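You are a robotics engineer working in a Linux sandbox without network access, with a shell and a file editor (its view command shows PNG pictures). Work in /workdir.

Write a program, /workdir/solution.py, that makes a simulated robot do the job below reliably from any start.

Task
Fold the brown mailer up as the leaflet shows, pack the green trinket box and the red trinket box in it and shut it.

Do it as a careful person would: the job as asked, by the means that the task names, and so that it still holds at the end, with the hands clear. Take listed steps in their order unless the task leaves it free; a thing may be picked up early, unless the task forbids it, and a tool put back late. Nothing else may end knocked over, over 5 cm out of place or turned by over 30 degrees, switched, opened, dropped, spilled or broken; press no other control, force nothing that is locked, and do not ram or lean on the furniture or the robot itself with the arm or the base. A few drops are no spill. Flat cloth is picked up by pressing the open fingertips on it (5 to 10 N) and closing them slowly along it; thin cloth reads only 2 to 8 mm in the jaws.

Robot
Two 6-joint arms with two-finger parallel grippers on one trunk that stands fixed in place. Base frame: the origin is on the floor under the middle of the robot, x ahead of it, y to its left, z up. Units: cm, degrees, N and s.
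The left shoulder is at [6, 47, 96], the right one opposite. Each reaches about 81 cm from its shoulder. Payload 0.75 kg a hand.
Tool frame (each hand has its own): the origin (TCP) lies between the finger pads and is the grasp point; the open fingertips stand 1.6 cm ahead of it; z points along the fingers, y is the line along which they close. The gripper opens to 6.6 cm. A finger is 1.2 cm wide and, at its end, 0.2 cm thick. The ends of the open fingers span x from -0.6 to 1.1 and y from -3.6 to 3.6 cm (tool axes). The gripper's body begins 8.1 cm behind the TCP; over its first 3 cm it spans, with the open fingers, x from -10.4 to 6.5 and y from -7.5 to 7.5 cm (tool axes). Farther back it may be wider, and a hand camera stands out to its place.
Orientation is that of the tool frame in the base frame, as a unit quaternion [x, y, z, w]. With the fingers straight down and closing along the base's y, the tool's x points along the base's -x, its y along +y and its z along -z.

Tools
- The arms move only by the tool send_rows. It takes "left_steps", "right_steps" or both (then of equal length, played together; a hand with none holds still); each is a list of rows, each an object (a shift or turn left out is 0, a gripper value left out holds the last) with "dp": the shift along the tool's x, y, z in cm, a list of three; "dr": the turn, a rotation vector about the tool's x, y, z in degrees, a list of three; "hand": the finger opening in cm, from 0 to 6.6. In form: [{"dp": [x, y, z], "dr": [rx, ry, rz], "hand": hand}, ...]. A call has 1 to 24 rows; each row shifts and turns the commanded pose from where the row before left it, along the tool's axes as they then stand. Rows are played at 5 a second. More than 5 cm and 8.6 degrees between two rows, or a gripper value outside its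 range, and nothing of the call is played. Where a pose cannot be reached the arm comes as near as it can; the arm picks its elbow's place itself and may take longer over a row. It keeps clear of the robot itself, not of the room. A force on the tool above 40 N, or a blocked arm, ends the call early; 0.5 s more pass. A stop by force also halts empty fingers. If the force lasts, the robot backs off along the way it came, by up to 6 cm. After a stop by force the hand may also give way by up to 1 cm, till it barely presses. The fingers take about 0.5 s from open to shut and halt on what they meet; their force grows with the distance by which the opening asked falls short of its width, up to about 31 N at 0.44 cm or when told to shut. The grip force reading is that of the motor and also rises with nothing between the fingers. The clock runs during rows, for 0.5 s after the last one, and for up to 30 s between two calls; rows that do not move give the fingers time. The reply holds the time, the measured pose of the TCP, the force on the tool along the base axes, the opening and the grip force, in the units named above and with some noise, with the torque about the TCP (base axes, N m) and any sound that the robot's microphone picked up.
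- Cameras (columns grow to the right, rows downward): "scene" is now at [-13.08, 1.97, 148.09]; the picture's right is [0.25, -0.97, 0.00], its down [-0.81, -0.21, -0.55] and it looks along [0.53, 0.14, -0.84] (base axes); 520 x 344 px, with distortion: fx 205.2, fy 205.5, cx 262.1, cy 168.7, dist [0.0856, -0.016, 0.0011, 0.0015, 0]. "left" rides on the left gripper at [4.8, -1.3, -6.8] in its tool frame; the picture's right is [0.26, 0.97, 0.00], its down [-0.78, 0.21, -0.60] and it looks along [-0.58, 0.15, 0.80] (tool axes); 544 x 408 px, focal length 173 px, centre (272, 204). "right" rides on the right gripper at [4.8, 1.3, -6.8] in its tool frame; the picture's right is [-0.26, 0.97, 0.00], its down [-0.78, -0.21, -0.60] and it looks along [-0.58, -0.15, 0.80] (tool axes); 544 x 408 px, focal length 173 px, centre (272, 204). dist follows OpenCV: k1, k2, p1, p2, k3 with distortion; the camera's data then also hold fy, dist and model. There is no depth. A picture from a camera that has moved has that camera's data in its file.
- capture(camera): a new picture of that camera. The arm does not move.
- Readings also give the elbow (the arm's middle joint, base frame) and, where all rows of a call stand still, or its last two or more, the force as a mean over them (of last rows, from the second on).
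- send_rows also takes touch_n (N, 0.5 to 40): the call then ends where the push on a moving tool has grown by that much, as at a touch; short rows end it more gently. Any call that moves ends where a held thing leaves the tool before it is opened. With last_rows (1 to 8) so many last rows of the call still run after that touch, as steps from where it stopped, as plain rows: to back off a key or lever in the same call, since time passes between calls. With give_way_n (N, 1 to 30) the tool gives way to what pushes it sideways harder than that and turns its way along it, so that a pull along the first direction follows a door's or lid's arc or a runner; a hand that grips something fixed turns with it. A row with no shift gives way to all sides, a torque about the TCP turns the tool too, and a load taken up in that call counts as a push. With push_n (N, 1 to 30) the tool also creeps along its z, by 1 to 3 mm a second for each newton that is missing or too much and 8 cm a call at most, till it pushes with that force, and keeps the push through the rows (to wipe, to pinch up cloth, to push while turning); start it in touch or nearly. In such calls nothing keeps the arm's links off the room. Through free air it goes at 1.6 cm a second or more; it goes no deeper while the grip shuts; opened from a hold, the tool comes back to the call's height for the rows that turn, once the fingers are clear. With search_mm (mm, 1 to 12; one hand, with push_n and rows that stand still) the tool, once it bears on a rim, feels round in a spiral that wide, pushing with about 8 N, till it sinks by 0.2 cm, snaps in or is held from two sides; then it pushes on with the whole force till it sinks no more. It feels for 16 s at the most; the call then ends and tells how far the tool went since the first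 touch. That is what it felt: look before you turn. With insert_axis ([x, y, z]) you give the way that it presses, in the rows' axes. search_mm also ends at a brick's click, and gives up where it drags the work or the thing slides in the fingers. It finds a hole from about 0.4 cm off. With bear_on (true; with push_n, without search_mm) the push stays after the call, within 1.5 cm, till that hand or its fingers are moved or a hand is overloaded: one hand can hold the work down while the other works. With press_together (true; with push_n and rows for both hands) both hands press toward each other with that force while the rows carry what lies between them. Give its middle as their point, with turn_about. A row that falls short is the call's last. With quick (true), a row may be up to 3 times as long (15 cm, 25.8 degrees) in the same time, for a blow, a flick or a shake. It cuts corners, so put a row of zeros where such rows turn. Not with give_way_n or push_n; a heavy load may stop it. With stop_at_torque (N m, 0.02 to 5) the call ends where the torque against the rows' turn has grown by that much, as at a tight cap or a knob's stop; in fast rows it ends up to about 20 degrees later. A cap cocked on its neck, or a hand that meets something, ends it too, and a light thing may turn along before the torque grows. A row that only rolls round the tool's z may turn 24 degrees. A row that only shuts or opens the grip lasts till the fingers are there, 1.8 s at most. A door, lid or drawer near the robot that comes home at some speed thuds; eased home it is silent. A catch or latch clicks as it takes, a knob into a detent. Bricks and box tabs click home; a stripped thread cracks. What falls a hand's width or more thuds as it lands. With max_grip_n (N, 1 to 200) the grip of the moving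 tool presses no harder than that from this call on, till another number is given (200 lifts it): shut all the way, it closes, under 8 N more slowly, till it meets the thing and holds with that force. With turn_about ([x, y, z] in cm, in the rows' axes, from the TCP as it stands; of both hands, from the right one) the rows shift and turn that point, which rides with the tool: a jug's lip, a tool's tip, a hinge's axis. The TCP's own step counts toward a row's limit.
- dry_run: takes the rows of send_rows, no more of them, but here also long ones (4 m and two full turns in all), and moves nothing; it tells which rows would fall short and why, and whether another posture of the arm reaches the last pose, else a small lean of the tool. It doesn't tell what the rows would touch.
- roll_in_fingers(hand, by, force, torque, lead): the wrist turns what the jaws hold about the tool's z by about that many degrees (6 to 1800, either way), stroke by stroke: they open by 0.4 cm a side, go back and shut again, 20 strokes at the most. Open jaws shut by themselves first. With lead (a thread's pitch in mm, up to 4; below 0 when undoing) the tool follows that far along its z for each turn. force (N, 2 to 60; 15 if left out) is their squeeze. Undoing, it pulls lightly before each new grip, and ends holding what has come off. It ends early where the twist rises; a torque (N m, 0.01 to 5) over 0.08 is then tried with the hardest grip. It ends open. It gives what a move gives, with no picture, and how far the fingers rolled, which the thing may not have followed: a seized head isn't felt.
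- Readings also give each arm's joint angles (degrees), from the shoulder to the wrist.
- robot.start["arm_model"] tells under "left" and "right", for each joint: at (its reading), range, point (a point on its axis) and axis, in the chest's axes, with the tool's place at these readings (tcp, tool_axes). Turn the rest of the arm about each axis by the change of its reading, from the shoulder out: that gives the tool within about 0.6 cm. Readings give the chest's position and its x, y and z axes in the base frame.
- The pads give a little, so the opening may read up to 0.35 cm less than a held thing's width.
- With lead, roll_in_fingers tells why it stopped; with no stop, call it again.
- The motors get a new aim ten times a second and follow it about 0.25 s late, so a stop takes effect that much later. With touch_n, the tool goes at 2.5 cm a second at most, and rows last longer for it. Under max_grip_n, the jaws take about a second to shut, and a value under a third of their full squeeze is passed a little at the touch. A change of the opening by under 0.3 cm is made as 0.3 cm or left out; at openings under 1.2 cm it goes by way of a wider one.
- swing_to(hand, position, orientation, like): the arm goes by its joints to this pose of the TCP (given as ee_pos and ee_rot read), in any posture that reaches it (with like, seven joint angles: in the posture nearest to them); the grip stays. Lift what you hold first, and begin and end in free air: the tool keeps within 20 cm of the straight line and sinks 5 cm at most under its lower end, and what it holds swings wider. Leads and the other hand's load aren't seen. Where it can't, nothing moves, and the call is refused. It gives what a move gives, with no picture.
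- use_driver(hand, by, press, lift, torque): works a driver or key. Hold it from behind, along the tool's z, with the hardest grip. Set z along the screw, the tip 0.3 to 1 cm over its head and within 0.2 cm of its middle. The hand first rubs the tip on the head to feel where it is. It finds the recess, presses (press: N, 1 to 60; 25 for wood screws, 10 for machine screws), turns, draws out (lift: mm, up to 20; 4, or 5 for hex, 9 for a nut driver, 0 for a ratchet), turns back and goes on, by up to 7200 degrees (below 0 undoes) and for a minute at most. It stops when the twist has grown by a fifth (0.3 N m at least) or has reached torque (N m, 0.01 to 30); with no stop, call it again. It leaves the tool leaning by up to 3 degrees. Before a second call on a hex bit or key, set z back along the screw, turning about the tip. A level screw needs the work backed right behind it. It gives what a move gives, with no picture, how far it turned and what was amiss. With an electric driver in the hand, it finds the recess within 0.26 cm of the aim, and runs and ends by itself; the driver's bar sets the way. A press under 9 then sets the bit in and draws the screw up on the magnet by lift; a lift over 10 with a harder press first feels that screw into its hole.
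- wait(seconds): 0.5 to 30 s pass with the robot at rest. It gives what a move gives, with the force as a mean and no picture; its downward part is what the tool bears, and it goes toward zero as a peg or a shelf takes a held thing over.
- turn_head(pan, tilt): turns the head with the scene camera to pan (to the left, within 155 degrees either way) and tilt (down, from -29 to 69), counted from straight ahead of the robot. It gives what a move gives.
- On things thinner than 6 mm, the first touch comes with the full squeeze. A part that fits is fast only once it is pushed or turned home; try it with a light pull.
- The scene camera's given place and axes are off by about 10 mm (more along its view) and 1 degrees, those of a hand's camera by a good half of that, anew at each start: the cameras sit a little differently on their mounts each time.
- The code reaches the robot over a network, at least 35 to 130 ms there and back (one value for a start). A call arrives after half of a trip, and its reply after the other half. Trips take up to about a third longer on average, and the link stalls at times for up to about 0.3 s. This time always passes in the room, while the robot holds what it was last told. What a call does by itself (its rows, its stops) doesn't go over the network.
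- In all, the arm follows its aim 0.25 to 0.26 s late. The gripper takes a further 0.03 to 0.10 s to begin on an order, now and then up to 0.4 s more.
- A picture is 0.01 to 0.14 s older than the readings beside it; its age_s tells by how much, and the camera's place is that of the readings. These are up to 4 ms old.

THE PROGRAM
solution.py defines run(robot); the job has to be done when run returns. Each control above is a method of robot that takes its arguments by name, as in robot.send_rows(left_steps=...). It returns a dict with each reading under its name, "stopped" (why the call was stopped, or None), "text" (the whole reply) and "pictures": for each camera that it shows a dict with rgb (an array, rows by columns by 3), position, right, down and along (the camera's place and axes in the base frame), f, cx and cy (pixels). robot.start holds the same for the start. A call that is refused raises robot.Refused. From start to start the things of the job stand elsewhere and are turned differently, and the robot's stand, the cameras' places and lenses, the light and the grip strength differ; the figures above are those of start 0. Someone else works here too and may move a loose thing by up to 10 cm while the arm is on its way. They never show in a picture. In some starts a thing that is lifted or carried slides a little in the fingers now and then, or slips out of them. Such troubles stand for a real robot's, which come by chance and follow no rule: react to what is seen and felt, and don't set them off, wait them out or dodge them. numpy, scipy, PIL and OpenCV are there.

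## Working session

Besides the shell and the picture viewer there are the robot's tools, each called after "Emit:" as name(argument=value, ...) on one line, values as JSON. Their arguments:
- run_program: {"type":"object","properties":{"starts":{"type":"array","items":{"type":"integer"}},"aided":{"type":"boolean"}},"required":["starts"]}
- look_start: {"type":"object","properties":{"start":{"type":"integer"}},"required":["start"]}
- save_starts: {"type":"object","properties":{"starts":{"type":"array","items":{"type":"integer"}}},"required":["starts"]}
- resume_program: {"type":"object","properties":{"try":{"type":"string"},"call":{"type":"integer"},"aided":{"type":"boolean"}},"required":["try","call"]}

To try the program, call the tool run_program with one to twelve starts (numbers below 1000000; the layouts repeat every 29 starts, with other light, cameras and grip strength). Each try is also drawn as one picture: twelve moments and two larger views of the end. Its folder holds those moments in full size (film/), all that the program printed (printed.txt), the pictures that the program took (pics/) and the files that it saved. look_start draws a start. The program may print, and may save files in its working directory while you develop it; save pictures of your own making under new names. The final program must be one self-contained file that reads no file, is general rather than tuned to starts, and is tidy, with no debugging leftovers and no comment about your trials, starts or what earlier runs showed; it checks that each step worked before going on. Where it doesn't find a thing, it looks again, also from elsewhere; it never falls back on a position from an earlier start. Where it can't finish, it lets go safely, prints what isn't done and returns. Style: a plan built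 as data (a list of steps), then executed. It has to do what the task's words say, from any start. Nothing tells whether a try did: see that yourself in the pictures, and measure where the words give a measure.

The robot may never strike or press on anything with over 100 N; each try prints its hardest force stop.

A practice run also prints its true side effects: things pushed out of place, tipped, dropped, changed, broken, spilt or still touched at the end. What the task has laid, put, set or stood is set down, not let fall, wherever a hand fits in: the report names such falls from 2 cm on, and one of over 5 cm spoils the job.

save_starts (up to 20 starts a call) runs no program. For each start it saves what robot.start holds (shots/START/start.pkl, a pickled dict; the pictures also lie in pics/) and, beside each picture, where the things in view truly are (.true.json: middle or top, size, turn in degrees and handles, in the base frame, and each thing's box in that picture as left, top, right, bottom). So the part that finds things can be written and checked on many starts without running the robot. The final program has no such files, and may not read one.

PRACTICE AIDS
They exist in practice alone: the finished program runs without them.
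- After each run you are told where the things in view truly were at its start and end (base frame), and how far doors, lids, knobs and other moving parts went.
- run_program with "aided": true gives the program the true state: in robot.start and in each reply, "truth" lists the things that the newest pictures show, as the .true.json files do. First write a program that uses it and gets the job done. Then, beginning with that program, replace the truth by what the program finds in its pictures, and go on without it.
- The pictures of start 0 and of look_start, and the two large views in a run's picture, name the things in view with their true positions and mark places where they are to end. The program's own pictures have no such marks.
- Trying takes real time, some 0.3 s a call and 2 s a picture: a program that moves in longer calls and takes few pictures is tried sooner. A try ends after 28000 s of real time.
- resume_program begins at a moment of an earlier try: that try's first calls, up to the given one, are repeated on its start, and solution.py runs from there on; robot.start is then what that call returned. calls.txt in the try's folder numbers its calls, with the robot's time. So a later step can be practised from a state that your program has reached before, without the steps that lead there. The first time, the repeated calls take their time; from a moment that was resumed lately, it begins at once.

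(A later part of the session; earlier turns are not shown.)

Emit:
run_program(starts=[82,83,84,85,86,87,88,89,90,91,92,93])

```text
start 82: the program ran to its end; ended at 1716 s after 1022 calls; force stops 1, the hardest at 40 N; side effects: none; picture: runs/069_start82/film.png
truly, at the start (base frame, cm): brown mailer middle [30.7, 9.2, 74.1], turned -64.0 degrees; green trinket box middle [61.6, -5.2, 75.7], turned -113.0 degrees; brown mailer inside top [31.0, 9.4, 74.3], turned -64.0 degrees; red trinket box middle [58.7, -12.0, 75.7], turned -113.0 degrees; brown mailer left lid wing middle [41.5, 24.7, 74.1], turned to 0.0 degrees (shut 90.0, open 0.0); brown mailer left back ear middle [33.4, 22.2, 74.1], turned to 0.0 degrees (shut 90.0, open 0.0); brown mailer lid middle [45.4, 16.4, 74.1], turned to -0.0 degrees (shut 90.0, open 0.0); brown mailer back wall middle [38.1, 12.9, 74.1], turned to -0.0 degrees (shut 90.0, open 0.0); brown mailer tuck flap middle [52.4, 19.8, 74.1], turned to -0.0 degrees (shut 90.0, open 0.0); mailer leaflet middle [62.5, 34.4, 87.3], turned -47.0 degrees; brown mailer left outer wall middle [25.8, 19.1, 74.1], turned to -0.0 degrees (shut 90.0, open 0.0); brown mailer left wall top middle [24.5, 21.8, 74.1], turned to 0.0 degrees (shut 90.0, open 0.0); brown mailer right lid wing middle [49.5, 8.3, 74.1], turned to 0.0 degrees (shut 90.0, open 0.0); brown mailer left inner wall middle [23.2, 24.4, 74.1], turned to 0.0 degrees (shut 90.0, open 0.0); brown mailer right back ear middle [42.6, 3.4, 74.1], turned to 0.0 degrees (shut 90.0, open 0.0); brown mailer right outer wall middle [35.5, -0.7, 74.1], turned to -0.0 degrees (shut 90.0, open 0.0)
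truly, at the end (base frame, cm): mailer leaflet middle [62.5, 34.6, 87.3], turned -47.0 degrees; brown mailer right wall top middle [41.5, -6.0, 79.4], turned to 92.9 degrees (shut 90.0, open 0.0); brown mailer left wall top middle [35.7, 9.0, 79.4], turned to 90.7 degrees (shut 90.0, open 0.0); brown mailer right outer wall middle [41.6, -6.3, 76.8], turned to 89.5 degrees (shut 90.0, open 0.0); brown mailer right inner wall middle [41.4, -5.6, 76.8], turned to 86.4 degrees (shut 90.0, open 0.0); brown mailer left outer wall middle [35.5, 9.3, 76.8], turned to 89.5 degrees (shut 90.0, open 0.0)
truly, parts that move: brown mailer left lid wing turns from 90 (shut) to 0 (open) degrees: 0 at the start, 0 to 172 on the way, 90.1 at the end; brown mailer left back ear turns from 90 (shut) to 0 (open) degrees: 0 at the start, 0 to 172 on the way, 89.5 at the end; brown mailer lid turns from 90 (shut) to 0 (open) degrees: -0 at the start, -1 to 91.1 on the way, 91.1 at the end; brown mailer back wall turns from 90 (shut) to 0 (open) degrees: -0 at the start, -0 to 92.4 on the way, 91.3 at the end; brown mailer tuck flap turns from 90 (shut) to 0 (open) degrees: -0 at the start, -1.1 to 122.9 on the way, 88.4 at the end; brown mailer left outer wall turns from 90 (shut) to 0 (open) degrees: -0 at the start, -0 to 90.7 on the way, 89.5 at the end; brown mailer left wall top turns from 90 (shut) to 0 (open) degrees: 0 at the start, 0 to 92 on the way, 90.7 at the end; brown mailer right lid wing turns from 90 (shut) to 0 (open) degrees: 0 at the start, 0 to 172 on the way, 91.2 at the end
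The mailer is folded, packed and shut.

start 83: the program ran to its end; ended at 1713 s after 1046 calls; force stops 0; side effects: none; picture: runs/069_start83/film.png
truly, at the start (base frame, cm): brown mailer middle [30.7, 7.5, 74.1], turned -23.0 degrees; green trinket box middle [58.2, -0.2, 75.7], turned -119.0 degrees; brown mailer inside top [30.8, 7.9, 74.3], turned -23.0 degrees; red trinket box middle [54.7, -6.7, 75.7], turned -119.0 degrees; brown mailer back wall middle [33.9, 15.2, 74.1], turned to -0.0 degrees (shut 90.0, open 0.0); brown mailer left back ear middle [24.3, 19.2, 74.1], turned to 0.0 degrees (shut 90.0, open 0.0); brown mailer lid middle [37.1, 22.7, 74.1], turned to -0.0 degrees (shut 90.0, open 0.0); brown mailer left outer wall middle [20.6, 11.9, 74.1], turned to -0.0 degrees (shut 90.0, open 0.0); brown mailer left lid wing middle [28.8, 26.4, 74.1], turned to 0.0 degrees (shut 90.0, open 0.0); brown mailer right back ear middle [43.5, 11.0, 74.1], turned to 0.0 degrees (shut 90.0, open 0.0); brown mailer front wall middle [27.4, -0.1, 74.1], turned to 0.0 degrees (shut 90.0, open 0.0); brown mailer left wall top middle [17.8, 13.0, 74.1], turned to 0.0 degrees (shut 90.0, open 0.0); brown mailer right lid wing middle [45.6, 19.2, 74.1], turned to 0.0 degrees (shut 90.0, open 0.0); brown mailer right outer wall middle [40.8, 3.2, 74.1], turned to -0.0 degrees (shut 90.0, open 0.0); brown mailer right front ear middle [37.1, -4.1, 74.1], turned to -0.0 degrees (shut 90.0, open 0.0); brown mailer left inner wall middle [15.1, 14.2, 74.1], turned to 0.0 degrees (shut 90.0, open 0.0)
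truly, at the end (base frame, cm): brown mailer right wall top middle [40.5, -5.7, 79.5], turned to 90.5 degrees (shut 90.0, open 0.0); mailer leaflet middle [63.7, 40.4, 87.3], turned -64.0 degrees; brown mailer left wall top middle [35.0, 9.4, 79.4], turned to 90.9 degrees (shut 90.0, open 0.0); brown mailer right outer wall middle [40.6, -6.0, 76.8], turned to 89.5 degrees (shut 90.0, open 0.0); brown mailer right inner wall middle [40.3, -5.3, 76.8], turned to 88.7 degrees (shut 90.0, open 0.0); brown mailer left outer wall middle [34.9, 9.7, 76.8], turned to 89.5 degrees (shut 90.0, open 0.0)
truly, parts that move: brown mailer back wall turns from 90 (shut) to 0 (open) degrees: -0 at the start, -0.1 to 92.5 on the way, 91.2 at the end; brown mailer left back ear turns from 90 (shut) to 0 (open) degrees: 0 at the start, 0 to 172 on the way, 89.5 at the end; brown mailer lid turns from 90 (shut) to 0 (open) degrees: -0 at the start, -0.5 to 91.2 on the way, 91.2 at the end; brown mailer left outer wall turns from 90 (shut) to 0 (open) degrees: -0 at the start, -0 to 90.6 on the way, 89.5 at the end; brown mailer left lid wing turns from 90 (shut) to 0 (open) degrees: 0 at the start, 0 to 172 on the way, 90.8 at the end; brown mailer right back ear turns from 90 (shut) to 0 (open) degrees: 0 at the start, 0 to 172 on the way, 89.5 at the end; brown mailer front wall turns from 90 (shut) to 0 (open) degrees: 0 at the start, 0 to 158.9 on the way, 89.2 at the end; brown mailer left wall top turns from 90 (shut) to 0 (open) degrees: 0 at the start, -0.1 to 91.2 on the way, 90.9 at the end
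The mailer is folded, packed and shut.

start 84: the program ran to its end; ended at 1706 s after 1041 calls; force stops 0; side effects: none; picture: runs/069_start84/film.png
truly, at the start (base frame, cm): brown mailer middle [30.3, 19.9, 74.1], turned -54.0 degrees; green trinket box middle [60.3, -10.6, 75.7], turned 110.0 degrees; brown mailer inside top [30.6, 20.1, 74.3], turned -54.0 degrees; red trinket box middle [57.8, -3.6, 75.7], turned 110.0 degrees; brown mailer lid middle [43.6, 29.5, 74.1], turned to -0.0 degrees (shut 90.0, open 0.0); brown mailer back wall middle [37.0, 24.8, 74.1], turned to -0.0 degrees (shut 90.0, open 0.0); brown mailer right inner wall middle [40.2, 6.2, 74.1], turned to 0.0 degrees (shut 90.0, open 0.0); brown mailer right front ear middle [29.8, 6.6, 74.1], turned to -0.0 degrees (shut 90.0, open 0.0); brown mailer right lid wing middle [49.0, 22.2, 74.1], turned to 0.0 degrees (shut 90.0, open 0.0); brown mailer right wall top middle [38.5, 8.6, 74.1], turned to 0.0 degrees (shut 90.0, open 0.0); brown mailer tuck flap middle [49.9, 34.1, 74.1], turned to -0.0 degrees (shut 90.0, open 0.0); brown mailer left lid wing middle [38.4, 37.0, 74.1], turned to 0.0 degrees (shut 90.0, open 0.0); brown mailer right back ear middle [43.0, 16.2, 74.1], turned to 0.0 degrees (shut 90.0, open 0.0); brown mailer right outer wall middle [36.7, 11.0, 74.1], turned to -0.0 degrees (shut 90.0, open 0.0); brown mailer left back ear middle [30.8, 33.2, 74.1], turned to 0.0 degrees (shut 90.0, open 0.0); mailer leaflet middle [58.7, 47.3, 87.3], turned -54.0 degrees
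truly, at the end (base frame, cm): mailer leaflet middle [58.7, 47.3, 87.3], turned -54.0 degrees; brown mailer left wall top middle [35.6, 10.8, 79.5], turned to 90.3 degrees (shut 90.0, open 0.0); brown mailer left outer wall middle [35.5, 11.1, 76.8], turned to 89.5 degrees (shut 90.0, open 0.0); brown mailer right wall top middle [39.0, -4.9, 79.4], turned to 93.0 degrees (shut 90.0, open 0.0); brown mailer left inner wall middle [35.7, 10.4, 76.8], turned to 88.9 degrees (shut 90.0, open 0.0); brown mailer left lid wing middle [35.8, 9.9, 77.3], turned to 91.2 degrees (shut 90.0, open 0.0); brown mailer right outer wall middle [39.1, -5.2, 76.8], turned to 89.5 degrees (shut 90.0, open 0.0)
truly, parts that move: brown mailer lid turns from 90 (shut) to 0 (open) degrees: -0 at the start, -0.5 to 91.2 on the way, 91.2 at the end; brown mailer back wall turns from 90 (shut) to 0 (open) degrees: -0 at the start, -0.1 to 92.5 on the way, 91.2 at the end; brown mailer right inner wall turns from 90 (shut) to 0 (open) degrees: 0 at the start, 0 to 107.9 on the way, 86.2 at the end; brown mailer right front ear turns from 90 (shut) to 0 (open) degrees: -0 at the start, -73.3 to 164.9 on the way, 89.5 at the end; brown mailer right lid wing turns from 90 (shut) to 0 (open) degrees: 0 at the start, 0 to 169.8 on the way, 88.8 at the end; brown mailer right wall top turns from 90 (shut) to 0 (open) degrees: 0 at the start, 0 to 99.3 on the way, 93 at the end; brown mailer tuck flap turns from 90 (shut) to 0 (open) degrees: -0 at the start, -0 to 124.3 on the way, 88.3 at the end; brown mailer left lid wing turns from 90 (shut) to 0 (open) degrees: 0 at the start, 0 to 172 on the way, 91.2 at the end
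The mailer is folded, packed and shut.

start 85: the program ran to its end; ended at 2636 s after 1592 calls; force stops 0; side effects: parcel flap is still touched; picture: runs/069_start85/film.png
truly, at the start (base frame, cm): brown mailer middle [30.4, 13.5, 74.1], turned -66.0 degrees; green trinket box middle [50.6, 1.9, 75.7], turned -74.0 degrees; brown mailer inside top [30.8, 13.7, 74.3], turned -66.0 degrees; red trinket box middle [52.6, -5.2, 75.7], turned -74.0 degrees; brown mailer left lid wing middle [41.7, 28.7, 74.1], turned to 0.0 degrees (shut 90.0, open 0.0); mailer leaflet middle [62.9, 48.3, 87.3], turned -37.0 degrees; brown mailer right inner wall middle [37.4, -1.9, 74.1], turned to 0.0 degrees (shut 90.0, open 0.0); brown mailer tuck flap middle [52.4, 23.5, 74.1], turned to -0.0 degrees (shut 90.0, open 0.0); brown mailer right wall top middle [36.2, 0.8, 74.1], turned to 0.0 degrees (shut 90.0, open 0.0); brown mailer lid middle [45.4, 20.3, 74.1], turned to -0.0 degrees (shut 90.0, open 0.0); brown mailer right front ear middle [27.3, 0.6, 74.1], turned to -0.0 degrees (shut 90.0, open 0.0); brown mailer left back ear middle [33.5, 26.4, 74.1], turned to 0.0 degrees (shut 90.0, open 0.0); brown mailer right outer wall middle [35.0, 3.5, 74.1], turned to -0.0 degrees (shut 90.0, open 0.0); brown mailer back wall middle [38.0, 17.0, 74.1], turned to -0.0 degrees (shut 90.0, open 0.0); goods board middle [51.6, -1.7, 74.3], turned -74.0 degrees; brown mailer right back ear middle [42.2, 7.4, 74.1], turned to 0.0 degrees (shut 90.0, open 0.0)
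truly, at the end (base frame, cm): brown mailer middle [31.0, -5.6, 72.2], turned -91.0 degrees; green trinket box middle [29.1, -6.5, 72.0], turned -91.0 degrees; brown mailer lid middle [27.6, -10.2, 78.2], turned to 57.4 degrees (shut 90.0, open 0.0); brown mailer tuck flap middle [19.8, -10.2, 78.5], turned to -0.9 degrees (shut 90.0, open 0.0); brown mailer back wall middle [34.4, -8.9, 76.3], turned to 90.2 degrees (shut 90.0, open 0.0); mailer leaflet middle [62.9, 48.3, 87.3], turned -37.0 degrees; brown mailer left lid wing middle [27.5, -3.4, 81.1], turned to 90.4 degrees (shut 90.0, open 0.0); brown mailer right wall top middle [28.1, -14.7, 70.9], turned to 90.3 degrees (shut 90.0, open 0.0); brown mailer left wall top middle [28.4, -2.0, 80.8], turned to 89.9 degrees (shut 90.0, open 0.0); brown mailer right outer wall middle [29.5, -13.6, 68.9], turned to 89.5 degrees (shut 90.0, open 0.0); brown mailer left outer wall middle [29.8, -0.4, 79.2], turned to 89.5 degrees (shut 90.0, open 0.0)
truly, parts that move: brown mailer left lid wing turns from 90 (shut) to 0 (open) degrees: 0 at the start, 0 to 172 on the way, 90.4 at the end; brown mailer right inner wall turns from 90 (shut) to 0 (open) degrees: 0 at the start, 0 to 110.4 on the way, 88.9 at the end; brown mailer tuck flap turns from 90 (shut) to 0 (open) degrees: -0 at the start, -34.2 to 73.2 on the way, -0.9 at the end; brown mailer right wall top turns from 90 (shut) to 0 (open) degrees: 0 at the start, -0.4 to 98.6 on the way, 90.3 at the end; brown mailer lid turns from 90 (shut) to 0 (open) degrees: -0 at the start, -11.2 to 87.2 on the way, 57.4 at the end; brown mailer right front ear turns from 90 (shut) to 0 (open) degrees: -0 at the start, -74.7 to 171.6 on the way, 89.5 at the end; brown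 mailer left back ear turns from 90 (shut) to 0 (open) degrees: 0 at the start, 0 to 172 on the way, 89.5 at the end; brown mailer right outer wall turns from 90 (shut) to 0 (open) degrees: -0 at the start, -0.1 to 90.5 on the way, 89.5 at the end
Giving up: the mailer does not look as it should
The mailer is folded, packed and shut.

start 86: the program ran to its end; ended at 1787 s after 1030 calls; force stops 0; side effects: none; picture: runs/069_start86/film.png
truly, at the start (base frame, cm): brown mailer middle [30.8, 13.9, 74.1], turned -19.0 degrees; green trinket box middle [58.3, -12.5, 75.7], turned 132.0 degrees; brown mailer inside top [30.9, 14.3, 74.3], turned -19.0 degrees; red trinket box middle [53.3, -7.0, 75.7], turned 132.0 degrees; brown mailer right front ear middle [38.0, 2.8, 74.1], turned to -0.0 degrees (shut 90.0, open 0.0); brown mailer front wall middle [28.1, 6.1, 74.1], turned to 0.0 degrees (shut 90.0, open 0.0); brown mailer back wall middle [33.5, 21.8, 74.1], turned to -0.0 degrees (shut 90.0, open 0.0); brown mailer lid middle [36.2, 29.5, 74.1], turned to -0.0 degrees (shut 90.0, open 0.0); brown mailer right back ear middle [43.4, 18.2, 74.1], turned to 0.0 degrees (shut 90.0, open 0.0); brown mailer right lid wing middle [44.8, 26.6, 74.1], turned to 0.0 degrees (shut 90.0, open 0.0); goods board middle [55.8, -9.8, 74.3], turned 132.0 degrees; brown mailer left back ear middle [23.6, 25.1, 74.1], turned to 0.0 degrees (shut 90.0, open 0.0); brown mailer left lid wing middle [27.6, 32.6, 74.1], turned to 0.0 degrees (shut 90.0, open 0.0); brown mailer right outer wall middle [41.2, 10.3, 74.1], turned to -0.0 degrees (shut 90.0, open 0.0); brown mailer right wall top middle [44.0, 9.4, 74.1], turned to 0.0 degrees (shut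 90.0, open 0.0); brown mailer right inner wall middle [46.8, 8.4, 74.1], turned to 0.0 degrees (shut 90.0, open 0.0)
truly, at the end (base frame, cm): mailer leaflet middle [55.5, 43.2, 87.3], turned -42.0 degrees; brown mailer right wall top middle [36.9, -6.4, 79.4], turned to 90.8 degrees (shut 90.0, open 0.0); brown mailer right outer wall middle [37.0, -6.7, 76.8], turned to 89.5 degrees (shut 90.0, open 0.0); brown mailer left wall top middle [32.2, 8.9, 79.4], turned to 91.2 degrees (shut 90.0, open 0.0); brown mailer right lid wing middle [36.7, -5.6, 77.3], turned to 90.0 degrees (shut 90.0, open 0.0); brown mailer right inner wall middle [36.8, -6.0, 76.8], turned to 88.4 degrees (shut 90.0, open 0.0); brown mailer left outer wall middle [32.1, 9.3, 76.8], turned to 89.5 degrees (shut 90.0, open 0.0)
truly, parts that move: brown mailer right front ear turns from 90 (shut) to 0 (open) degrees: -0 at the start, -58.4 to 162.9 on the way, 89.5 at the end; brown mailer front wall turns from 90 (shut) to 0 (open) degrees: 0 at the start, -0.3 to 155.7 on the way, 89.1 at the end; brown mailer back wall turns from 90 (shut) to 0 (open) degrees: -0 at the start, -0 to 92.5 on the way, 91.3 at the end; brown mailer lid turns from 90 (shut) to 0 (open) degrees: -0 at the start, -0.5 to 91.1 on the way, 91.1 at the end; brown mailer right back ear turns from 90 (shut) to 0 (open) degrees: 0 at the start, 0 to 172 on the way, 89.5 at the end; brown mailer right lid wing turns from 90 (shut) to 0 (open) degrees: 0 at the start, 0 to 172 on the way, 90 at the end; brown mailer left back ear turns from 90 (shut) to 0 (open) degrees: 0 at the start, 0 to 172 on the way, 89.5 at the end; brown mailer left lid wing turns from 90 (shut) to 0 (open) degrees: 0 at the start, 0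 to 172 on the way, 92.6 at the end
The mailer is folded, packed and shut.

start 87: the program ran to its end; ended at 1606 s after 944 calls; force stops 0; side effects: none; picture: runs/069_start87/film.png
truly, at the start (base frame, cm): brown mailer middle [32.0, 15.4, 74.1], turned -67.0 degrees; green trinket box middle [59.3, -14.6, 75.7], turned 26.0 degrees; brown mailer inside top [32.4, 15.5, 74.3], turned -67.0 degrees; red trinket box middle [66.0, -11.3, 75.7], turned 26.0 degrees; brown mailer front wall middle [24.4, 12.1, 74.1], turned to 0.0 degrees (shut 90.0, open 0.0); brown mailer right front ear middle [28.6, 2.5, 74.1], turned to -0.0 degrees (shut 90.0, open 0.0); brown mailer right outer wall middle [36.4, 5.3, 74.1], turned to -0.0 degrees (shut 90.0, open 0.0); brown mailer left front ear middle [20.4, 21.8, 74.1], turned to -0.0 degrees (shut 90.0, open 0.0); brown mailer left outer wall middle [27.7, 25.5, 74.1], turned to -0.0 degrees (shut 90.0, open 0.0); brown mailer right wall top middle [37.5, 2.5, 74.1], turned to 0.0 degrees (shut 90.0, open 0.0); brown mailer back wall middle [39.7, 18.6, 74.1], turned to -0.0 degrees (shut 90.0, open 0.0); brown mailer left wall top middle [26.5, 28.2, 74.1], turned to 0.0 degrees (shut 90.0, open 0.0); brown mailer right inner wall middle [38.7, -0.2, 74.1], turned to 0.0 degrees (shut 90.0, open 0.0); brown mailer right back ear middle [43.7, 8.9, 74.1], turned to 0.0 degrees (shut 90.0, open 0.0); brown mailer left back ear middle [35.4, 28.2, 74.1], turned to 0.0 degrees (shut 90.0, open 0.0); brown mailer left inner wall middle [25.4, 30.9, 74.1], turned to 0.0 degrees (shut 90.0, open 0.0)
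truly, at the end (base frame, cm): brown mailer right wall top middle [40.2, -6.5, 79.5], turned to 89.0 degrees (shut 90.0, open 0.0); brown mailer right outer wall middle [40.3, -6.8, 76.8], turned to 89.5 degrees (shut 90.0, open 0.0); mailer leaflet middle [64.5, 39.0, 87.3], turned -40.0 degrees; brown mailer right inner wall middle [40.0, -6.1, 76.9], turned to 90.3 degrees (shut 90.0, open 0.0); brown mailer left wall top middle [33.8, 8.2, 79.5], turned to 89.0 degrees (shut 90.0, open 0.0)
truly, parts that move: brown mailer front wall turns from 90 (shut) to 0 (open) degrees: 0 at the start, 0 to 160 on the way, 89.1 at the end; brown mailer right front ear turns from 90 (shut) to 0 (open) degrees: -0 at the start, -74.4 to 171.3 on the way, 89.5 at the end; brown mailer right outer wall turns from 90 (shut) to 0 (open) degrees: -0 at the start, -0 to 90.5 on the way, 89.5 at the end; brown mailer left front ear turns from 90 (shut) to 0 (open) degrees: -0 at the start, -74.4 to 161.2 on the way, 89.5 at the end; brown mailer left outer wall turns from 90 (shut) to 0 (open) degrees: -0 at the start, -0 to 90.5 on the way, 89.5 at the end; brown mailer right wall top turns from 90 (shut) to 0 (open) degrees: 0 at the start, -0.2 to 97.7 on the way, 89 at the end; brown mailer back wall turns from 90 (shut) to 0 (open) degrees: -0 at the start, -0 to 92.5 on the way, 91.3 at the end; brown mailer left wall top turns from 90 (shut) to 0 (open) degrees: 0 at the start, 0 to 90.1 on the way, 89 at the end
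The mailer is folded, packed and shut.

start 88: the program ran to its end; ended at 1852 s after 1116 calls; force stops 0; side effects: none; picture: runs/069_start88/film.png
truly, at the start (base frame, cm): brown mailer middle [30.9, 18.9, 74.1], turned -78.0 degrees; green trinket box middle [53.6, -1.1, 75.7], turned 164.0 degrees; brown mailer inside top [31.3, 19.0, 74.3], turned -78.0 degrees; red trinket box middle [46.5, 1.0, 75.7], turned 164.0 degrees; brown mailer right inner wall middle [34.3, 2.4, 74.1], turned to 0.0 degrees (shut 90.0, open 0.0); brown mailer right wall top middle [33.7, 5.2, 74.1], turned to 0.0 degrees (shut 90.0, open 0.0); brown mailer back wall middle [39.1, 20.6, 74.1], turned to -0.0 degrees (shut 90.0, open 0.0); brown mailer left back ear middle [36.8, 30.8, 74.1], turned to 0.0 degrees (shut 90.0, open 0.0); brown mailer right outer wall middle [33.1, 8.2, 74.1], turned to -0.0 degrees (shut 90.0, open 0.0); brown mailer left outer wall middle [28.7, 29.7, 74.1], turned to -0.0 degrees (shut 90.0, open 0.0); brown mailer left wall top middle [28.1, 32.6, 74.1], turned to 0.0 degrees (shut 90.0, open 0.0); brown mailer right front ear middle [25.0, 7.0, 74.1], turned to -0.0 degrees (shut 90.0, open 0.0); goods board middle [50.1, -0.1, 74.3], turned 164.0 degrees; brown mailer front wall middle [22.8, 17.3, 74.1], turned to 0.0 degrees (shut 90.0, open 0.0); brown mailer right back ear middle [41.0, 10.3, 74.1], turned to 0.0 degrees (shut 90.0, open 0.0); brown mailer lid middle [47.0, 22.2, 74.1], turned to -0.0 degrees (shut 90.0, open 0.0)
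truly, at the end (base frame, cm): mailer leaflet middle [61.1, 46.4, 87.3], turned -34.0 degrees; brown mailer left wall top middle [33.2, 11.0, 79.5], turned to 88.5 degrees (shut 90.0, open 0.0); brown mailer right wall top middle [37.1, -4.6, 79.4], turned to 90.5 degrees (shut 90.0, open 0.0); brown mailer left outer wall middle [33.2, 11.3, 76.8], turned to 89.5 degrees (shut 90.0, open 0.0); brown mailer left inner wall middle [33.3, 10.6, 76.9], turned to 90.8 degrees (shut 90.0, open 0.0); brown mailer left lid wing middle [33.5, 10.1, 77.3], turned to 92.2 degrees (shut 90.0, open 0.0); brown mailer right outer wall middle [37.2, -4.9, 76.8], turned to 89.5 degrees (shut 90.0, open 0.0); brown mailer right inner wall middle [37.0, -4.2, 76.8], turned to 88.7 degrees (shut 90.0, open 0.0)
truly, parts that move: brown mailer right inner wall turns from 90 (shut) to 0 (open) degrees: 0 at the start, 0 to 108.9 on the way, 88.7 at the end; brown mailer right wall top turns from 90 (shut) to 0 (open) degrees: 0 at the start, -0.1 to 99.3 on the way, 90.5 at the end; brown mailer back wall turns from 90 (shut) to 0 (open) degrees: -0 at the start, -0.1 to 92.5 on the way, 91.3 at the end; brown mailer left back ear turns from 90 (shut) to 0 (open) degrees: 0 at the start, 0 to 172 on the way, 89.5 at the end; brown mailer right outer wall turns from 90 (shut) to 0 (open) degrees: -0 at the start, -0.1 to 90.5 on the way, 89.5 at the end; brown mailer left outer wall turns from 90 (shut) to 0 (open) degrees: -0 at the start, -0 to 90.5 on the way, 89.5 at the end; brown mailer left wall top turns from 90 (shut) to 0 (open) degrees: 0 at the start, -0.1 to 89.2 on the way, 88.5 at the end; brown mailer right front ear turns from 90 (shut) to 0 (open) degrees: -0 at the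 start, -74.2 to 160.1 on the way, 89.5 at the end
The mailer is folded, packed and shut.

start 89: the program ran to its end; ended at 1556 s after 961 calls; force stops 0; side effects: none; picture: runs/069_start89/film.png
truly, at the start (base frame, cm): brown mailer middle [30.1, 9.9, 74.1], turned -62.0 degrees; green trinket box middle [62.0, -6.5, 75.7], turned 151.0 degrees; brown mailer inside top [30.5, 10.1, 74.3], turned -62.0 degrees; red trinket box middle [55.5, -2.9, 75.7], turned 151.0 degrees; brown mailer back wall middle [37.5, 13.7, 74.1], turned to -0.0 degrees (shut 90.0, open 0.0); brown mailer lid middle [44.7, 17.5, 74.1], turned to -0.0 degrees (shut 90.0, open 0.0); brown mailer left back ear middle [32.5, 22.9, 74.1], turned to 0.0 degrees (shut 90.0, open 0.0); brown mailer left lid wing middle [40.6, 25.7, 74.1], turned to 0.0 degrees (shut 90.0, open 0.0); brown mailer right back ear middle [42.2, 4.4, 74.1], turned to 0.0 degrees (shut 90.0, open 0.0); brown mailer right lid wing middle [49.1, 9.5, 74.1], turned to 0.0 degrees (shut 90.0, open 0.0); brown mailer left outer wall middle [25.0, 19.6, 74.1], turned to -0.0 degrees (shut 90.0, open 0.0); brown mailer tuck flap middle [51.6, 21.1, 74.1], turned to -0.0 degrees (shut 90.0, open 0.0); brown mailer left wall top middle [23.6, 22.3, 74.1], turned to 0.0 degrees (shut 90.0, open 0.0); brown mailer right outer wall middle [35.3, 0.1, 74.1], turned to -0.0 degrees (shut 90.0, open 0.0); brown mailer left inner wall middle [22.3, 24.8, 74.1], turned to 0.0 degrees (shut 90.0, open 0.0); brown mailer front wall middle [22.8, 6.0, 74.1], turned to 0.0 degrees (shut 90.0, open 0.0)
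truly, at the end (base frame, cm): mailer leaflet middle [58.8, 40.8, 87.3], turned -51.0 degrees; brown mailer left wall top middle [32.5, 15.5, 79.5], turned to 90.0 degrees (shut 90.0, open 0.0); brown mailer left outer wall middle [32.4, 15.8, 76.8], turned to 89.5 degrees (shut 90.0, open 0.0); brown mailer left lid wing middle [32.8, 14.7, 77.3], turned to 89.5 degrees (shut 90.0, open 0.0); brown mailer left inner wall middle [32.7, 15.1, 76.8], turned to 89.3 degrees (shut 90.0, open 0.0); brown mailer lid middle [35.4, 8.0, 79.2], turned to 91.1 degrees (shut 90.0, open 0.0)
truly, parts that move: brown mailer back wall turns from 90 (shut) to 0 (open) degrees: -0 at the start, -0 to 92.5 on the way, 91.3 at the end; brown mailer lid turns from 90 (shut) to 0 (open) degrees: -0 at the start, -0.5 to 91.1 on the way, 91.1 at the end; brown mailer left back ear turns from 90 (shut) to 0 (open) degrees: 0 at the start, 0 to 171.8 on the way, 89.5 at the end; brown mailer left lid wing turns from 90 (shut) to 0 (open) degrees: 0 at the start, 0 to 172 on the way, 89.5 at the end; brown mailer right back ear turns from 90 (shut) to 0 (open) degrees: 0 at the start, 0 to 172 on the way, 89.5 at the end; brown mailer right lid wing turns from 90 (shut) to 0 (open) degrees: 0 at the start, 0 to 172 on the way, 89.5 at the end; brown mailer left outer wall turns from 90 (shut) to 0 (open) degrees: -0 at the start, -0 to 90.6 on the way, 89.5 at the end; brown mailer tuck flap turns from 90 (shut) to 0 (open) degrees: -0 at the start, -0 to 140.4 on the way, 88.4 at the end
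The mailer is folded, packed and shut.

start 90: the program ran to its end; ended at 255 s after 108 calls; force stops 0; side effects: none; picture: runs/069_start90/film.png
truly, at the start (base frame, cm): brown mailer middle [33.3, 11.6, 74.1], turned -45.0 degrees; green trinket box middle [57.9, -15.1, 75.7], turned 42.0 degrees; brown mailer inside top [33.6, 11.9, 74.3], turned -45.0 degrees; red trinket box middle [63.4, -10.2, 75.7], turned 42.0 degrees; brown mailer left back ear middle [31.7, 24.8, 74.1], turned to 0.0 degrees (shut 90.0, open 0.0); brown mailer back wall middle [39.2, 17.5, 74.1], turned to -0.0 degrees (shut 90.0, open 0.0); brown mailer left lid wing middle [38.6, 29.8, 74.1], turned to 0.0 degrees (shut 90.0, open 0.0); brown mailer lid middle [44.9, 23.2, 74.1], turned to -0.0 degrees (shut 90.0, open 0.0); brown mailer left outer wall middle [25.5, 19.4, 74.1], turned to -0.0 degrees (shut 90.0, open 0.0); brown mailer left wall top middle [23.4, 21.5, 74.1], turned to 0.0 degrees (shut 90.0, open 0.0); brown mailer left inner wall middle [21.3, 23.6, 74.1], turned to 0.0 degrees (shut 90.0, open 0.0); brown mailer tuck flap middle [50.4, 28.7, 74.1], turned to -0.0 degrees (shut 90.0, open 0.0); brown mailer right back ear middle [46.5, 10.0, 74.1], turned to 0.0 degrees (shut 90.0, open 0.0); brown mailer right lid wing middle [51.4, 16.8, 74.1], turned to 0.0 degrees (shut 90.0, open 0.0); brown mailer left front ear middle [20.1, 13.2, 74.1], turned to -0.0 degrees (shut 90.0, open 0.0); brown mailer front wall middle [27.4, 5.8, 74.1], turned to 0.0 degrees (shut 90.0, open 0.0)
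truly, at the end (base frame, cm): brown mailer middle [33.3, 11.6, 74.1], turned -45.0 degrees; green trinket box middle [57.9, -15.1, 75.7], turned 42.0 degrees; brown mailer inside top [33.6, 11.9, 74.3], turned -45.0 degrees; red trinket box middle [63.4, -10.2, 75.7], turned 42.0 degrees; brown mailer left lid wing middle [38.6, 29.8, 74.1], turned to 0.0 degrees (shut 90.0, open 0.0); brown mailer left back ear middle [31.7, 24.8, 74.1], turned to 0.0 degrees (shut 90.0, open 0.0); brown mailer left inner wall middle [21.3, 23.6, 74.1], turned to 0.0 degrees (shut 90.0, open 0.0); brown mailer left wall top middle [23.4, 21.5, 74.1], turned to 0.0 degrees (shut 90.0, open 0.0); brown mailer left outer wall middle [25.5, 19.4, 74.1], turned to -0.0 degrees (shut 90.0, open 0.0); brown mailer lid middle [44.9, 23.2, 74.1], turned to -0.0 degrees (shut 90.0, open 0.0); brown mailer tuck flap middle [50.4, 28.7, 74.1], turned to -0.0 degrees (shut 90.0, open 0.0); brown mailer back wall middle [39.2, 17.5, 74.1], turned to -0.0 degrees (shut 90.0, open 0.0); brown mailer left front ear middle [20.1, 13.2, 74.1], turned to -0.0 degrees (shut 90.0, open 0.0)
truly, parts that move: brown mailer left back ear turns from 90 (shut) to 0 (open) degrees: 0 at the start, 0 to 0 on the way, 0 at the end; brown mailer back wall turns from 90 (shut) to 0 (open) degrees: -0 at the start, -0 to -0 on the way, -0 at the end; brown mailer left lid wing turns from 90 (shut) to 0 (open) degrees: 0 at the start, 0 to 0 on the way, 0 at the end; brown mailer lid turns from 90 (shut) to 0 (open) degrees: -0 at the start, -0 to -0 on the way, -0 at the end; brown mailer left outer wall turns from 90 (shut) to 0 (open) degrees: -0 at the start, -0 to -0 on the way, -0 at the end; brown mailer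 left wall top turns from 90 (shut) to 0 (open) degrees: 0 at the start, 0 to 0 on the way, 0 at the end; brown mailer left inner wall turns from 90 (shut) to 0 (open) degrees: 0 at the start, 0 to 0 on the way, 0 at the end; brown mailer tuck flap turns from 90 (shut) to 0 (open) degrees: -0 at the start, -0 to -0 on the way, -0 at the end
Giving up: the mailer does not look as it should
Not done: draw the board aside; lift the front wall off the table; raise the front wall; lift a back ear as a handle; crease that ear; raise the back wall; fold the right back ear in; fold the right front ear in; fold the left front ear in; lift the right side flap off the table; raise the right outer wall; roll the right inner wall over the ears; press the right wall home; fold the left back ear in; lift the left side flap off the table; raise the left outer wall; roll the left inner wall over the ears; press the left wall home; pack the first trinket box; pack the second trinket box; fold the left lid wing; fold the right lid wing; fold the tuck flap; tuck the lid in; press the lid shut

start 91: the program ran to its end; ended at 1558 s after 963 calls; force stops 0; side effects: none; picture: runs/069_start91/film.png
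truly, at the start (base frame, cm): brown mailer middle [36.8, 13.6, 74.1], turned -76.0 degrees; green trinket box middle [57.3, -11.4, 75.7], turned 76.0 degrees; brown mailer inside top [37.2, 13.7, 74.3], turned -76.0 degrees; red trinket box middle [59.2, -4.3, 75.7], turned 76.0 degrees; brown mailer left outer wall middle [34.2, 24.3, 74.1], turned to -0.0 degrees (shut 90.0, open 0.0); brown mailer left wall top middle [33.5, 27.2, 74.1], turned to 0.0 degrees (shut 90.0, open 0.0); brown mailer left back ear middle [42.3, 25.7, 74.1], turned to 0.0 degrees (shut 90.0, open 0.0); brown mailer back wall middle [44.9, 15.6, 74.1], turned to -0.0 degrees (shut 90.0, open 0.0); brown mailer left inner wall middle [32.8, 30.0, 74.1], turned to 0.0 degrees (shut 90.0, open 0.0); brown mailer left front ear middle [26.4, 21.8, 74.1], turned to -0.0 degrees (shut 90.0, open 0.0); brown mailer front wall middle [28.8, 11.6, 74.1], turned to 0.0 degrees (shut 90.0, open 0.0); brown mailer left lid wing middle [50.7, 26.4, 74.1], turned to 0.0 degrees (shut 90.0, open 0.0); brown mailer lid middle [52.8, 17.5, 74.1], turned to -0.0 degrees (shut 90.0, open 0.0); brown mailer right outer wall middle [39.5, 2.9, 74.1], turned to -0.0 degrees (shut 90.0, open 0.0); brown mailer right back ear middle [47.3, 5.4, 74.1], turned to 0.0 degrees (shut 90.0, open 0.0); brown mailer right front ear middle [31.4, 1.5, 74.1], turned to -0.0 degrees (shut 90.0, open 0.0)
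truly, at the end (base frame, cm): mailer leaflet middle [57.2, 45.8, 87.3], turned -26.0 degrees; brown mailer right wall top middle [38.6, -5.8, 79.4], turned to 92.3 degrees (shut 90.0, open 0.0); brown mailer left wall top middle [35.1, 9.8, 79.4], turned to 92.0 degrees (shut 90.0, open 0.0); brown mailer right outer wall middle [38.6, -6.2, 76.8], turned to 89.5 degrees (shut 90.0, open 0.0); brown mailer right inner wall middle [38.5, -5.5, 76.8], turned to 87.0 degrees (shut 90.0, open 0.0); brown mailer left outer wall middle [35.0, 10.1, 76.8], turned to 89.5 degrees (shut 90.0, open 0.0); brown mailer left lid wing middle [35.3, 9.0, 77.3], turned to 89.2 degrees (shut 90.0, open 0.0); brown mailer left inner wall middle [35.2, 9.5, 76.8], turned to 87.2 degrees (shut 90.0, open 0.0)
truly, parts that move: brown mailer left outer wall turns from 90 (shut) to 0 (open) degrees: -0 at the start, -2.6 to 90.5 on the way, 89.5 at the end; brown mailer left wall top turns from 90 (shut) to 0 (open) degrees: 0 at the start, 0 to 93.1 on the way, 92 at the end; brown mailer left back ear turns from 90 (shut) to 0 (open) degrees: 0 at the start, 0 to 172 on the way, 89.5 at the end; brown mailer back wall turns from 90 (shut) to 0 (open) degrees: -0 at the start, -0 to 92.5 on the way, 91.3 at the end; brown mailer left inner wall turns from 90 (shut) to 0 (open) degrees: 0 at the start, 0 to 108.9 on the way, 87.2 at the end; brown mailer left front ear turns from 90 (shut) to 0 (open) degrees: -0 at the start, -67.5 to 167.6 on the way, 89.5 at the end; brown mailer front wall turns from 90 (shut) to 0 (open) degrees: 0 at the start, 0 to 158.5 on the way, 89.2 at the end; brown mailer left lid wing turns from 90 (shut) to 0 (open) degrees: 0 at the start, 0 to 172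 on the way, 89.2 at the end
The mailer is folded, packed and shut.

start 92: the program ran to its end; ended at 1855 s after 1070 calls; force stops 0; side effects: none; picture: runs/069_start92/film.png
truly, at the start (base frame, cm): brown mailer middle [41.3, 10.9, 74.1], turned -22.0 degrees; green trinket box middle [66.8, -14.4, 75.7], turned -135.0 degrees; brown mailer inside top [41.5, 11.2, 74.3], turned -22.0 degrees; red trinket box middle [61.5, -19.6, 75.7], turned -135.0 degrees; brown mailer left outer wall middle [31.1, 15.0, 74.1], turned to -0.0 degrees (shut 90.0, open 0.0); brown mailer left wall top middle [28.4, 16.1, 74.1], turned to 0.0 degrees (shut 90.0, open 0.0); brown mailer left inner wall middle [25.7, 17.2, 74.1], turned to 0.0 degrees (shut 90.0, open 0.0); brown mailer left back ear middle [34.7, 22.4, 74.1], turned to 0.0 degrees (shut 90.0, open 0.0); brown mailer left front ear middle [28.6, 7.2, 74.1], turned to -0.0 degrees (shut 90.0, open 0.0); brown mailer back wall middle [44.5, 18.6, 74.1], turned to -0.0 degrees (shut 90.0, open 0.0); brown mailer front wall middle [38.2, 3.2, 74.1], turned to 0.0 degrees (shut 90.0, open 0.0); brown mailer left lid wing middle [39.1, 29.6, 74.1], turned to 0.0 degrees (shut 90.0, open 0.0); brown mailer lid middle [47.5, 26.1, 74.1], turned to -0.0 degrees (shut 90.0, open 0.0); brown mailer right outer wall middle [51.5, 6.7, 74.1], turned to -0.0 degrees (shut 90.0, open 0.0); brown mailer right back ear middle [54.1, 14.5, 74.1], turned to 0.0 degrees (shut 90.0, open 0.0); brown mailer right front ear middle [47.9, -0.7, 74.1], turned to -0.0 degrees (shut 90.0, open 0.0)
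truly, at the end (base frame, cm): brown mailer left wall top middle [35.7, 10.3, 79.4], turned to 91.8 degrees (shut 90.0, open 0.0); brown mailer right wall top middle [39.7, -5.3, 79.5], turned to 89.8 degrees (shut 90.0, open 0.0); brown mailer left outer wall middle [35.6, 10.6, 76.8], turned to 89.5 degrees (shut 90.0, open 0.0); brown mailer right outer wall middle [39.8, -5.6, 76.8], turned to 89.5 degrees (shut 90.0, open 0.0); brown mailer right inner wall middle [39.6, -4.9, 76.9], turned to 89.5 degrees (shut 90.0, open 0.0); brown mailer left inner wall middle [35.8, 9.9, 76.8], turned to 87.5 degrees (shut 90.0, open 0.0); brown mailer left lid wing middle [35.9, 9.4, 77.3], turned to 91.4 degrees (shut 90.0, open 0.0)
truly, parts that move: brown mailer left outer wall turns from 90 (shut) to 0 (open) degrees: -0 at the start, -0.1 to 90.5 on the way, 89.5 at the end; brown mailer left wall top turns from 90 (shut) to 0 (open) degrees: 0 at the start, 0 to 92 on the way, 91.8 at the end; brown mailer left inner wall turns from 90 (shut) to 0 (open) degrees: 0 at the start, 0 to 103.7 on the way, 87.5 at the end; brown mailer left back ear turns from 90 (shut) to 0 (open) degrees: 0 at the start, 0 to 172 on the way, 89.5 at the end; brown mailer left front ear turns from 90 (shut) to 0 (open) degrees: -0 at the start, -62.1 to 171.3 on the way, 89.5 at the end; brown mailer back wall turns from 90 (shut) to 0 (open) degrees: -0 at the start, -0 to 92.4 on the way, 91.3 at the end; brown mailer front wall turns from 90 (shut) to 0 (open) degrees: 0 at the start, 0 to 156.9 on the way, 89.1 at the end; brown mailer left lid wing turns from 90 (shut) to 0 (open) degrees: 0 at the start, 0 to 172 on the way, 91.4 at the end
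The mailer is folded, packed and shut.

start 93: the program ran to its end; ended at 1735 s after 1030 calls; force stops 0; side effects: none; picture: runs/069_start93/film.png
truly, at the start (base frame, cm): brown mailer middle [33.3, 14.7, 74.1], turned -78.0 degrees; green trinket box middle [63.8, -10.4, 75.7], turned -176.0 degrees; brown mailer inside top [33.7, 14.8, 74.3], turned -78.0 degrees; red trinket box middle [56.5, -10.9, 75.7], turned -176.0 degrees; brown mailer back wall middle [41.5, 16.3, 74.1], turned to -0.0 degrees (shut 90.0, open 0.0); brown mailer left back ear middle [39.2, 26.6, 74.1], turned to 0.0 degrees (shut 90.0, open 0.0); brown mailer left outer wall middle [31.1, 25.4, 74.1], turned to -0.0 degrees (shut 90.0, open 0.0); brown mailer left wall top middle [30.5, 28.4, 74.1], turned to 0.0 degrees (shut 90.0, open 0.0); brown mailer lid middle [49.4, 18.0, 74.1], turned to -0.0 degrees (shut 90.0, open 0.0); brown mailer front wall middle [25.2, 13.0, 74.1], turned to 0.0 degrees (shut 90.0, open 0.0); brown mailer left lid wing middle [47.7, 26.9, 74.1], turned to 0.0 degrees (shut 90.0, open 0.0); brown mailer left inner wall middle [29.9, 31.2, 74.1], turned to 0.0 degrees (shut 90.0, open 0.0); brown mailer left front ear middle [23.2, 23.3, 74.1], turned to -0.0 degrees (shut 90.0, open 0.0); brown mailer right back ear middle [43.4, 6.1, 74.1], turned to 0.0 degrees (shut 90.0, open 0.0); brown mailer right outer wall middle [35.5, 3.9, 74.1], turned to -0.0 degrees (shut 90.0, open 0.0); brown mailer right lid wing middle [51.4, 9.1, 74.1], turned to 0.0 degrees (shut 90.0, open 0.0)
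truly, at the end (base frame, cm): brown mailer right wall top middle [39.7, -6.0, 79.4], turned to 91.6 degrees (shut 90.0, open 0.0); mailer leaflet middle [65.0, 40.3, 87.3], turned -36.0 degrees; brown mailer right outer wall middle [39.8, -6.3, 76.8], turned to 89.5 degrees (shut 90.0, open 0.0); brown mailer left wall top middle [35.4, 9.5, 79.5], turned to 89.0 degrees (shut 90.0, open 0.0); brown mailer right inner wall middle [39.6, -5.6, 76.8], turned to 87.6 degrees (shut 90.0, open 0.0); brown mailer left outer wall middle [35.4, 9.8, 76.8], turned to 89.5 degrees (shut 90.0, open 0.0)
truly, parts that move: brown mailer back wall turns from 90 (shut) to 0 (open) degrees: -0 at the start, -0 to 92.5 on the way, 91.3 at the end; brown mailer left back ear turns from 90 (shut) to 0 (open) degrees: 0 at the start, 0 to 172 on the way, 89.5 at the end; brown mailer left outer wall turns from 90 (shut) to 0 (open) degrees: -0 at the start, -0.1 to 90.8 on the way, 89.5 at the end; brown mailer left wall top turns from 90 (shut) to 0 (open) degrees: 0 at the start, 0 to 98.8 on the way, 89 at the end; brown mailer lid turns from 90 (shut) to 0 (open) degrees: -0 at the start, -0.5 to 91.1 on the way, 91.1 at the end; brown mailer front wall turns from 90 (shut) to 0 (open) degrees: 0 at the start, 0 to 159 on the way, 89.2 at the end; brown mailer left lid wing turns from 90 (shut) to 0 (open) degrees: 0 at the start, 0 to 172 on the way, 90.8 at the end; brown mailer left inner wall turns from 90 (shut) to 0 (open) degrees: 0 at the start, -0.1 to 110.4 on the way, 90.3 at the end
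The mailer is folded, packed and shut.
```

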